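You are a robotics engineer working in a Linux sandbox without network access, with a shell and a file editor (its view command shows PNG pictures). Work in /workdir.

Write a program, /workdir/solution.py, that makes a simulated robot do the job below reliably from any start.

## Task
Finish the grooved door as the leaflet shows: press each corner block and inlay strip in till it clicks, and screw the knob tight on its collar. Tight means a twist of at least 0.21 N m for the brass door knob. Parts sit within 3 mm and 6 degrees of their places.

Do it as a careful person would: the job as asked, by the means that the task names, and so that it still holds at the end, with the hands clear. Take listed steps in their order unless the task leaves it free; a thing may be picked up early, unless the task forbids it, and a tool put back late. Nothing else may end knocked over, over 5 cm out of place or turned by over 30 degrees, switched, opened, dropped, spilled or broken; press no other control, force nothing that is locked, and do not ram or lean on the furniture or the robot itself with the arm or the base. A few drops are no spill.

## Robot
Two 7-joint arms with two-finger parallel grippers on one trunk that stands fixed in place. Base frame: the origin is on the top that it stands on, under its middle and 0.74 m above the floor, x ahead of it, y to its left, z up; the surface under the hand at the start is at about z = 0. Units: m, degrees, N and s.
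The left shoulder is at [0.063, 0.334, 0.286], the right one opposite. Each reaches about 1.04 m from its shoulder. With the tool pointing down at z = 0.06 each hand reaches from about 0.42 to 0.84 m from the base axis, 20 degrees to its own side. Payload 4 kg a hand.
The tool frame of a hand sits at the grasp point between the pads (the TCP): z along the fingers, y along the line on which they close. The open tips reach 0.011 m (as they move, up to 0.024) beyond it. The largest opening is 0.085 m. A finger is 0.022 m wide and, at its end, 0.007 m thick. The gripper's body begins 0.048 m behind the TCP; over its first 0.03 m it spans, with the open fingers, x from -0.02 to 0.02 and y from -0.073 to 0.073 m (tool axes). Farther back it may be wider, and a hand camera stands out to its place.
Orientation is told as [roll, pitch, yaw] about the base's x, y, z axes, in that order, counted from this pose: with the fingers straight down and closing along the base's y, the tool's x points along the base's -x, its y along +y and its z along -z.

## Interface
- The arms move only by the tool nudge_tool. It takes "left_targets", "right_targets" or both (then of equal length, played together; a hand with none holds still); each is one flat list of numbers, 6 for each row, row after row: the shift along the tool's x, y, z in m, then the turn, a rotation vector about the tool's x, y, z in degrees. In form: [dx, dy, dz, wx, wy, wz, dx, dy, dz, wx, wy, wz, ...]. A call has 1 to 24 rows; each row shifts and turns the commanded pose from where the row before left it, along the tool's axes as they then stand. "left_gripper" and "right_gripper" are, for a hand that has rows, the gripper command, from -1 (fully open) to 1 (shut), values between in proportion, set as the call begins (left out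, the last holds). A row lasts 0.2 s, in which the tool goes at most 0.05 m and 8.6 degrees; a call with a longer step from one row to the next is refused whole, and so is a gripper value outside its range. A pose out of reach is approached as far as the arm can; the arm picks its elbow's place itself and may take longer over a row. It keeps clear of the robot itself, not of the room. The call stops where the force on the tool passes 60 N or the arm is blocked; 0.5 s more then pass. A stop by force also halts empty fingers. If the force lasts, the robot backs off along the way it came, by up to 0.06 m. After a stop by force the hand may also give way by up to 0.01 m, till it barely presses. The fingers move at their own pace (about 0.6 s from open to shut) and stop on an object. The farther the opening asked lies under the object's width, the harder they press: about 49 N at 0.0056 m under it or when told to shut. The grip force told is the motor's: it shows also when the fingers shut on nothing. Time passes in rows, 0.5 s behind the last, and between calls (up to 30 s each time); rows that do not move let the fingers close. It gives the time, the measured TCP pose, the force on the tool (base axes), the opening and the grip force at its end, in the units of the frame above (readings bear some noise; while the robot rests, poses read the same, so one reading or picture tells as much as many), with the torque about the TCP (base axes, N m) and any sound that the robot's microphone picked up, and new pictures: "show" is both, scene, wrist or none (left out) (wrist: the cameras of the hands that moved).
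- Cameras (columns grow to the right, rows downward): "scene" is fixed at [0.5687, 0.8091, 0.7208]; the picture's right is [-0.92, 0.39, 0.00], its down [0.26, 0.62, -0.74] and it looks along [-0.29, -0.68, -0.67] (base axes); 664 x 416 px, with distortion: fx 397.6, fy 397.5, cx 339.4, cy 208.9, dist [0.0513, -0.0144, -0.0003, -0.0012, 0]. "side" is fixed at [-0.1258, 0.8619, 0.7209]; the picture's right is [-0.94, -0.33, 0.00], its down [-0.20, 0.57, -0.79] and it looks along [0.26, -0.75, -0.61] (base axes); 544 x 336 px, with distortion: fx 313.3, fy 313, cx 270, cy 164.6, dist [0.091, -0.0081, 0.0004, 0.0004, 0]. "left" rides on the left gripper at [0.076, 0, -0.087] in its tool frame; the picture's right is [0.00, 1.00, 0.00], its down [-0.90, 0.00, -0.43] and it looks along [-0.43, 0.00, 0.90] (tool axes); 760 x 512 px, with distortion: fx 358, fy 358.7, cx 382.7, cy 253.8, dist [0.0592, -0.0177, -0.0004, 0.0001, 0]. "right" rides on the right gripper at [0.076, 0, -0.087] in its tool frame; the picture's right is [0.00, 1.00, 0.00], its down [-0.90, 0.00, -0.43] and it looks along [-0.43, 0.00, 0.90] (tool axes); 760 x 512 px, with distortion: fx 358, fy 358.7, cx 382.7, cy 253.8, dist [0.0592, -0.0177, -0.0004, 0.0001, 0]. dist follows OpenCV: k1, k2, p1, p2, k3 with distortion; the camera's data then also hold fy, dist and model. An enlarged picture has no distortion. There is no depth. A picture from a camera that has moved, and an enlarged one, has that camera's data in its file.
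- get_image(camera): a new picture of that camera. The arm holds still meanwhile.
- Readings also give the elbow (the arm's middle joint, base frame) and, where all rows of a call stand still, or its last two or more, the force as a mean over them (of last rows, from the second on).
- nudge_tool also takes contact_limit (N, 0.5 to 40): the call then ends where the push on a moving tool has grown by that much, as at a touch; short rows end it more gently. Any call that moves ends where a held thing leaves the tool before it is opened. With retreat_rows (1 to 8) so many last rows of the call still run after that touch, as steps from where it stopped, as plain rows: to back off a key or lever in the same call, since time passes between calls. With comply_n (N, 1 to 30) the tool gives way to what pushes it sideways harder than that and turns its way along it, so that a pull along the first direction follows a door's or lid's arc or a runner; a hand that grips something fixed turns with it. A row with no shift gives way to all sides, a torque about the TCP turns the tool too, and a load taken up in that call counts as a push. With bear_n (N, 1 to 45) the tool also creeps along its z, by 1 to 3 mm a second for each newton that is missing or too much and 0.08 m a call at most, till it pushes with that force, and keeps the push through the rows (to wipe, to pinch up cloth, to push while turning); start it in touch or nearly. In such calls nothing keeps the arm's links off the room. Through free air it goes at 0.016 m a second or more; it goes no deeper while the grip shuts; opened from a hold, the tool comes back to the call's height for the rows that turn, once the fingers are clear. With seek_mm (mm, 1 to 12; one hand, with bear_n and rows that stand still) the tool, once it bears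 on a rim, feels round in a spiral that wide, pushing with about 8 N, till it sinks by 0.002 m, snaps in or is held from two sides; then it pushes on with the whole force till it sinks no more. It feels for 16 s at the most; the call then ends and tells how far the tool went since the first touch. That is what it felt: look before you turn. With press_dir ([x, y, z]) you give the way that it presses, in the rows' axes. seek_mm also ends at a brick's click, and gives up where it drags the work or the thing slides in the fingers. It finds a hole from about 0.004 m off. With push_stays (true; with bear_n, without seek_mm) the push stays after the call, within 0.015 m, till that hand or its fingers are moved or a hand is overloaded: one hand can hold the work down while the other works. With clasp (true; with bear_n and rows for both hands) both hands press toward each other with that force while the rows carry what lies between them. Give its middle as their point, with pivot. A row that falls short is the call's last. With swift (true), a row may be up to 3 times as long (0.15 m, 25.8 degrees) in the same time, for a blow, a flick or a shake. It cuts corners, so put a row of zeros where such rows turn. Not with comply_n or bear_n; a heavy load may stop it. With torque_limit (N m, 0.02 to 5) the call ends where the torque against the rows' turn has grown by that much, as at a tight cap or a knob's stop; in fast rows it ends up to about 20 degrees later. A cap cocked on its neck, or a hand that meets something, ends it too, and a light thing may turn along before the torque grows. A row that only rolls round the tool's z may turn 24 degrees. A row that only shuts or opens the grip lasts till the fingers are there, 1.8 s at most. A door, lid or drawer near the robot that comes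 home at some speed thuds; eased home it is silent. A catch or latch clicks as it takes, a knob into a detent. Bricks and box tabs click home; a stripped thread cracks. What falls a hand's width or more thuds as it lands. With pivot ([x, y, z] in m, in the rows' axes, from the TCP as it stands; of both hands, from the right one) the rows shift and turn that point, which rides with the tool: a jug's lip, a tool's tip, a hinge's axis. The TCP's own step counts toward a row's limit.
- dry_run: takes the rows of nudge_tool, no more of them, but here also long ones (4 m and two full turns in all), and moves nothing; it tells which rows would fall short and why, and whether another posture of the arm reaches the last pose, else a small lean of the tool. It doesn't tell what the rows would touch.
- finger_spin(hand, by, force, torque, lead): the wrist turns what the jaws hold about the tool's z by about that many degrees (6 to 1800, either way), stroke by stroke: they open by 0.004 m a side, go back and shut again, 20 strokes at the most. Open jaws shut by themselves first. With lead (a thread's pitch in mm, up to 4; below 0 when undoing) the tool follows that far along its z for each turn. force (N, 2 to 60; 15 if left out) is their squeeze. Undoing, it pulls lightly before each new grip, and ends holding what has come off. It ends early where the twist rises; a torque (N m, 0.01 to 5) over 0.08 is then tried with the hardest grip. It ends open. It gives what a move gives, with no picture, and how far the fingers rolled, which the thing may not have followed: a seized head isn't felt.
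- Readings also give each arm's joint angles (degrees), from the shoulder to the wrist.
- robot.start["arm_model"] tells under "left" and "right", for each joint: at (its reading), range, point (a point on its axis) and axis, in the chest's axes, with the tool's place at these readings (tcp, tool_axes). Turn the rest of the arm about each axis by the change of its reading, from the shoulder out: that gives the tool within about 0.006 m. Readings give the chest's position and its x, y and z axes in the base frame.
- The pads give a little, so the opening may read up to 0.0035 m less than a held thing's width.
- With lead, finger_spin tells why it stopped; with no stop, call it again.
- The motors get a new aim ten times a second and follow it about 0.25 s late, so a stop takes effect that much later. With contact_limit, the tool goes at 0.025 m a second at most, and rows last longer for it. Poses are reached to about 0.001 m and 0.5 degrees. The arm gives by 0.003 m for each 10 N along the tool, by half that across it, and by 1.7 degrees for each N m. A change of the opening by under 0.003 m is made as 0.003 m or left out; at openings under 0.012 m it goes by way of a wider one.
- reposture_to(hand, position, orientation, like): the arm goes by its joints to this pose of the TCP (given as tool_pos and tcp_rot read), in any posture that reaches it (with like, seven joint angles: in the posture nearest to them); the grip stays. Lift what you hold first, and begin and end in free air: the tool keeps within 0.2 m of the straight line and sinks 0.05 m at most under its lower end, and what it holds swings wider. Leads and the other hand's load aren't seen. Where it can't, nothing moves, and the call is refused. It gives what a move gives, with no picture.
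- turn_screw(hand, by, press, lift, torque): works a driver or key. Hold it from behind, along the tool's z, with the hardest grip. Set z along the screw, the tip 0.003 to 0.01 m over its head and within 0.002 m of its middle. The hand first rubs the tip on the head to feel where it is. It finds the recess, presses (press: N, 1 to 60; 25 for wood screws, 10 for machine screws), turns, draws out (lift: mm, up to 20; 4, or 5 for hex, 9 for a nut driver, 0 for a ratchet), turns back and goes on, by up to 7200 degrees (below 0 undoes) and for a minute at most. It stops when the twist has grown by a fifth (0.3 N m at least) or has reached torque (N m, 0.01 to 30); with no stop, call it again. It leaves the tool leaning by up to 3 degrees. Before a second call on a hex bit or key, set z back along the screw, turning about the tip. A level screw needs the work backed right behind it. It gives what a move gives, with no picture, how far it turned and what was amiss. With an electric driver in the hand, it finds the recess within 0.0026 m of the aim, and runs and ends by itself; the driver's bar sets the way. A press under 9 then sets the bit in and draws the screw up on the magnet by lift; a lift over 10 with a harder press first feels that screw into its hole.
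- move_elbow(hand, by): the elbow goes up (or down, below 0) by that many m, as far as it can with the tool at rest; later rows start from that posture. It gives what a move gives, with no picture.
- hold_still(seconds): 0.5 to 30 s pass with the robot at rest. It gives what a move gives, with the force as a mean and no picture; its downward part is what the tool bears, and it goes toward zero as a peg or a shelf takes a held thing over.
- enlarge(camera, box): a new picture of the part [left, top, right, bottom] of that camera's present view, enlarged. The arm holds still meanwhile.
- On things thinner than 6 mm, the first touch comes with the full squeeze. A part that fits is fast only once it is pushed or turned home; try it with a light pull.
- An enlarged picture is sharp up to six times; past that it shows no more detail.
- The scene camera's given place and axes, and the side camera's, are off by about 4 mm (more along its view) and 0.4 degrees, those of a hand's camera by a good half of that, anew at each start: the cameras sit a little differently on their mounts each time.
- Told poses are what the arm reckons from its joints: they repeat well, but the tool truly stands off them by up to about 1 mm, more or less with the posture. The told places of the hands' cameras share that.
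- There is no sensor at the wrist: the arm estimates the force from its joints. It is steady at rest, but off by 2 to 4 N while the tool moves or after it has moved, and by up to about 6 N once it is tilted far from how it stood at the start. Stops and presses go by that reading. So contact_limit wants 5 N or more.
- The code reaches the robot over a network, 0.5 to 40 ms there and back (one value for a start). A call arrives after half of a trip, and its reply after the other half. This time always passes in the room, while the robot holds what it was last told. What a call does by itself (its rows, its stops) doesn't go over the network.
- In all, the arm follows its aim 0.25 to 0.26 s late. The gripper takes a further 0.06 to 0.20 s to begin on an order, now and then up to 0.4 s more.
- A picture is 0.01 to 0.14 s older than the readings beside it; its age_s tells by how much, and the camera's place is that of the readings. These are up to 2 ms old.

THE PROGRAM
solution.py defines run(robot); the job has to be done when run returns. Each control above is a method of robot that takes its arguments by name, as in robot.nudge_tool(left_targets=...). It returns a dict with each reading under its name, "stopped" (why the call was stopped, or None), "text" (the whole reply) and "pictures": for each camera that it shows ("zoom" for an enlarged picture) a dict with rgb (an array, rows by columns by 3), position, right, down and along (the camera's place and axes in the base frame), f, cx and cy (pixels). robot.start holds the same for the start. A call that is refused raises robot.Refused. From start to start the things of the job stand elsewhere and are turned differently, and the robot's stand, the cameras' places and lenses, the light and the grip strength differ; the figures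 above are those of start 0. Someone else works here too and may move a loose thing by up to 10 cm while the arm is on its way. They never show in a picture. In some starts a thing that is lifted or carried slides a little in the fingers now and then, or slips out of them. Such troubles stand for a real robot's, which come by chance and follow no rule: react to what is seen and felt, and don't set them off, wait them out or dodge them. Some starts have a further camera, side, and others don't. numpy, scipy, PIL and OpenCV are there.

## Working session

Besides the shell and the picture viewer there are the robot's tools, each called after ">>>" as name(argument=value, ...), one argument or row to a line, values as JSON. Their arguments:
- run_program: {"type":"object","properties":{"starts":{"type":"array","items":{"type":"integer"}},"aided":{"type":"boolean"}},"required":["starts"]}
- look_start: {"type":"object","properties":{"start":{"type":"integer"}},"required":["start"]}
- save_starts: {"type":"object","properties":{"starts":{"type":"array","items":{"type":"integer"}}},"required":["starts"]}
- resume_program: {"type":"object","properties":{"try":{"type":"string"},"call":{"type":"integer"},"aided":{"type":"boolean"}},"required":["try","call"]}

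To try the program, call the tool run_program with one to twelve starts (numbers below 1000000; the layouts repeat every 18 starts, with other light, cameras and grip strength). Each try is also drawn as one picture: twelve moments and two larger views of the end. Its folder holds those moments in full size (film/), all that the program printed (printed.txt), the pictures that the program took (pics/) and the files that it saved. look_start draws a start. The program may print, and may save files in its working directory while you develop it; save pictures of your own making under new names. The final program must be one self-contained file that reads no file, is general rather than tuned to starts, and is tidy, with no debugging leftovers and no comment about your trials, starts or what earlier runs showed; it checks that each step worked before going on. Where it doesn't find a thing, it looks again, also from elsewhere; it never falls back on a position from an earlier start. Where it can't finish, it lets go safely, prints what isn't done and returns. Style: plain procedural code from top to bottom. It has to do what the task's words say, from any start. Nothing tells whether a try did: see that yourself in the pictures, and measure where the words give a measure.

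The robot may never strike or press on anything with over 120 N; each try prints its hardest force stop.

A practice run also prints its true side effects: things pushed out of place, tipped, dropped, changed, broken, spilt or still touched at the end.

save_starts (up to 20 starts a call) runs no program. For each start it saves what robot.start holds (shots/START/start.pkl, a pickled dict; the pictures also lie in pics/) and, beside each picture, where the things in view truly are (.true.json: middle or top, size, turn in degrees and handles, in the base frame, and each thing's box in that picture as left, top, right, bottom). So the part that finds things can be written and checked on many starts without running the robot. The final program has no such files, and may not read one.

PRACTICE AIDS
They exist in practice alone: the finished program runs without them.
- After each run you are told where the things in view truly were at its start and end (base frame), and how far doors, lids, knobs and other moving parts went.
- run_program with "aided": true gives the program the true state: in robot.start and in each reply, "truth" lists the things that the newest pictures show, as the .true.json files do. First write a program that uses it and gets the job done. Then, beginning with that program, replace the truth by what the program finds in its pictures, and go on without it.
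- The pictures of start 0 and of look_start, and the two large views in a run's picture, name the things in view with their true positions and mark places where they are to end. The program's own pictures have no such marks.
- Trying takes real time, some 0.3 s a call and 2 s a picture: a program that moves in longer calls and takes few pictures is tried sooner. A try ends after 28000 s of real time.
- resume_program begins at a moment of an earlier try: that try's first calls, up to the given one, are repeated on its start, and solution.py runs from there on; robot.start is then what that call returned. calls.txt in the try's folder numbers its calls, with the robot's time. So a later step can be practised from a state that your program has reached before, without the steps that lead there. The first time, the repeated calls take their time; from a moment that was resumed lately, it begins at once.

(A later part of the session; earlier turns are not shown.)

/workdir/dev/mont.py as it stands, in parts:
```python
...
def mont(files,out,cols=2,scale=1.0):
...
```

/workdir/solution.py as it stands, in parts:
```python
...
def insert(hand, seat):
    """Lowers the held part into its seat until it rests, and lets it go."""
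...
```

View /workdir/runs/034_start272/film.png

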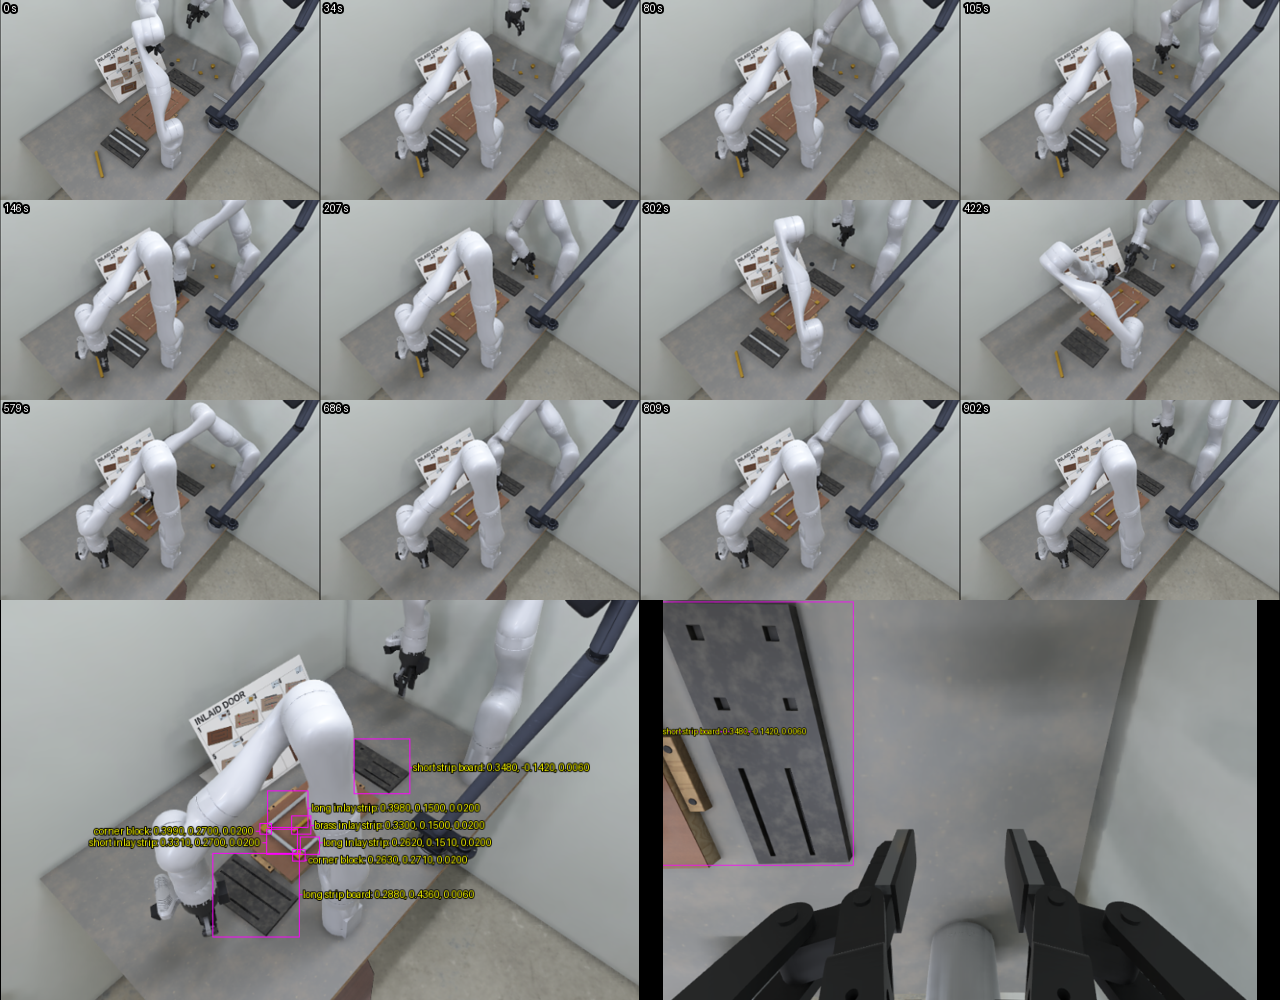

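```bash
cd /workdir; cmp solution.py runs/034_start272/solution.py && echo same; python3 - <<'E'
import glob,sys,os,cv2
sys.path.insert(0,'/workdir/dev'); from mont import mont
ims=[]
for d in sorted(glob.glob('/workdir/runs/034_start*')):
    f=sorted(glob.glob(d+'/pics/*_right.png')+glob.glob(d+'/pics/*_left.png'),key=lambda f:int(os.path.basename(f).split('_')[0]))[-1]
    im=cv2.imread(f); cv2.putText(im,d[-3:],(10,45),0,1.5,(0,255,255),3); ims.append(im)
mont(ims,'/tmp/m.png',4,0.5)
E
```

```text
same
```

View /tmp/m.png

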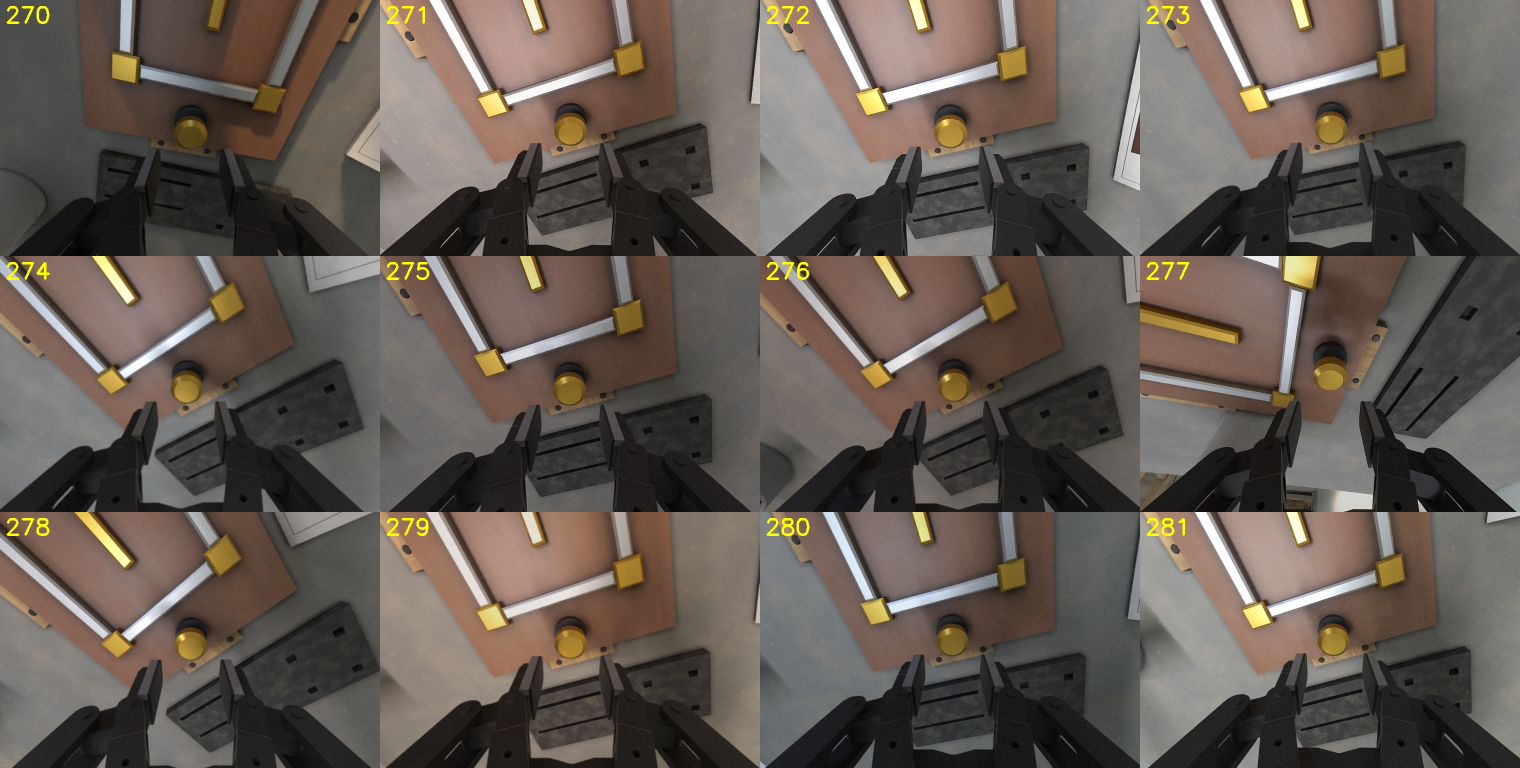

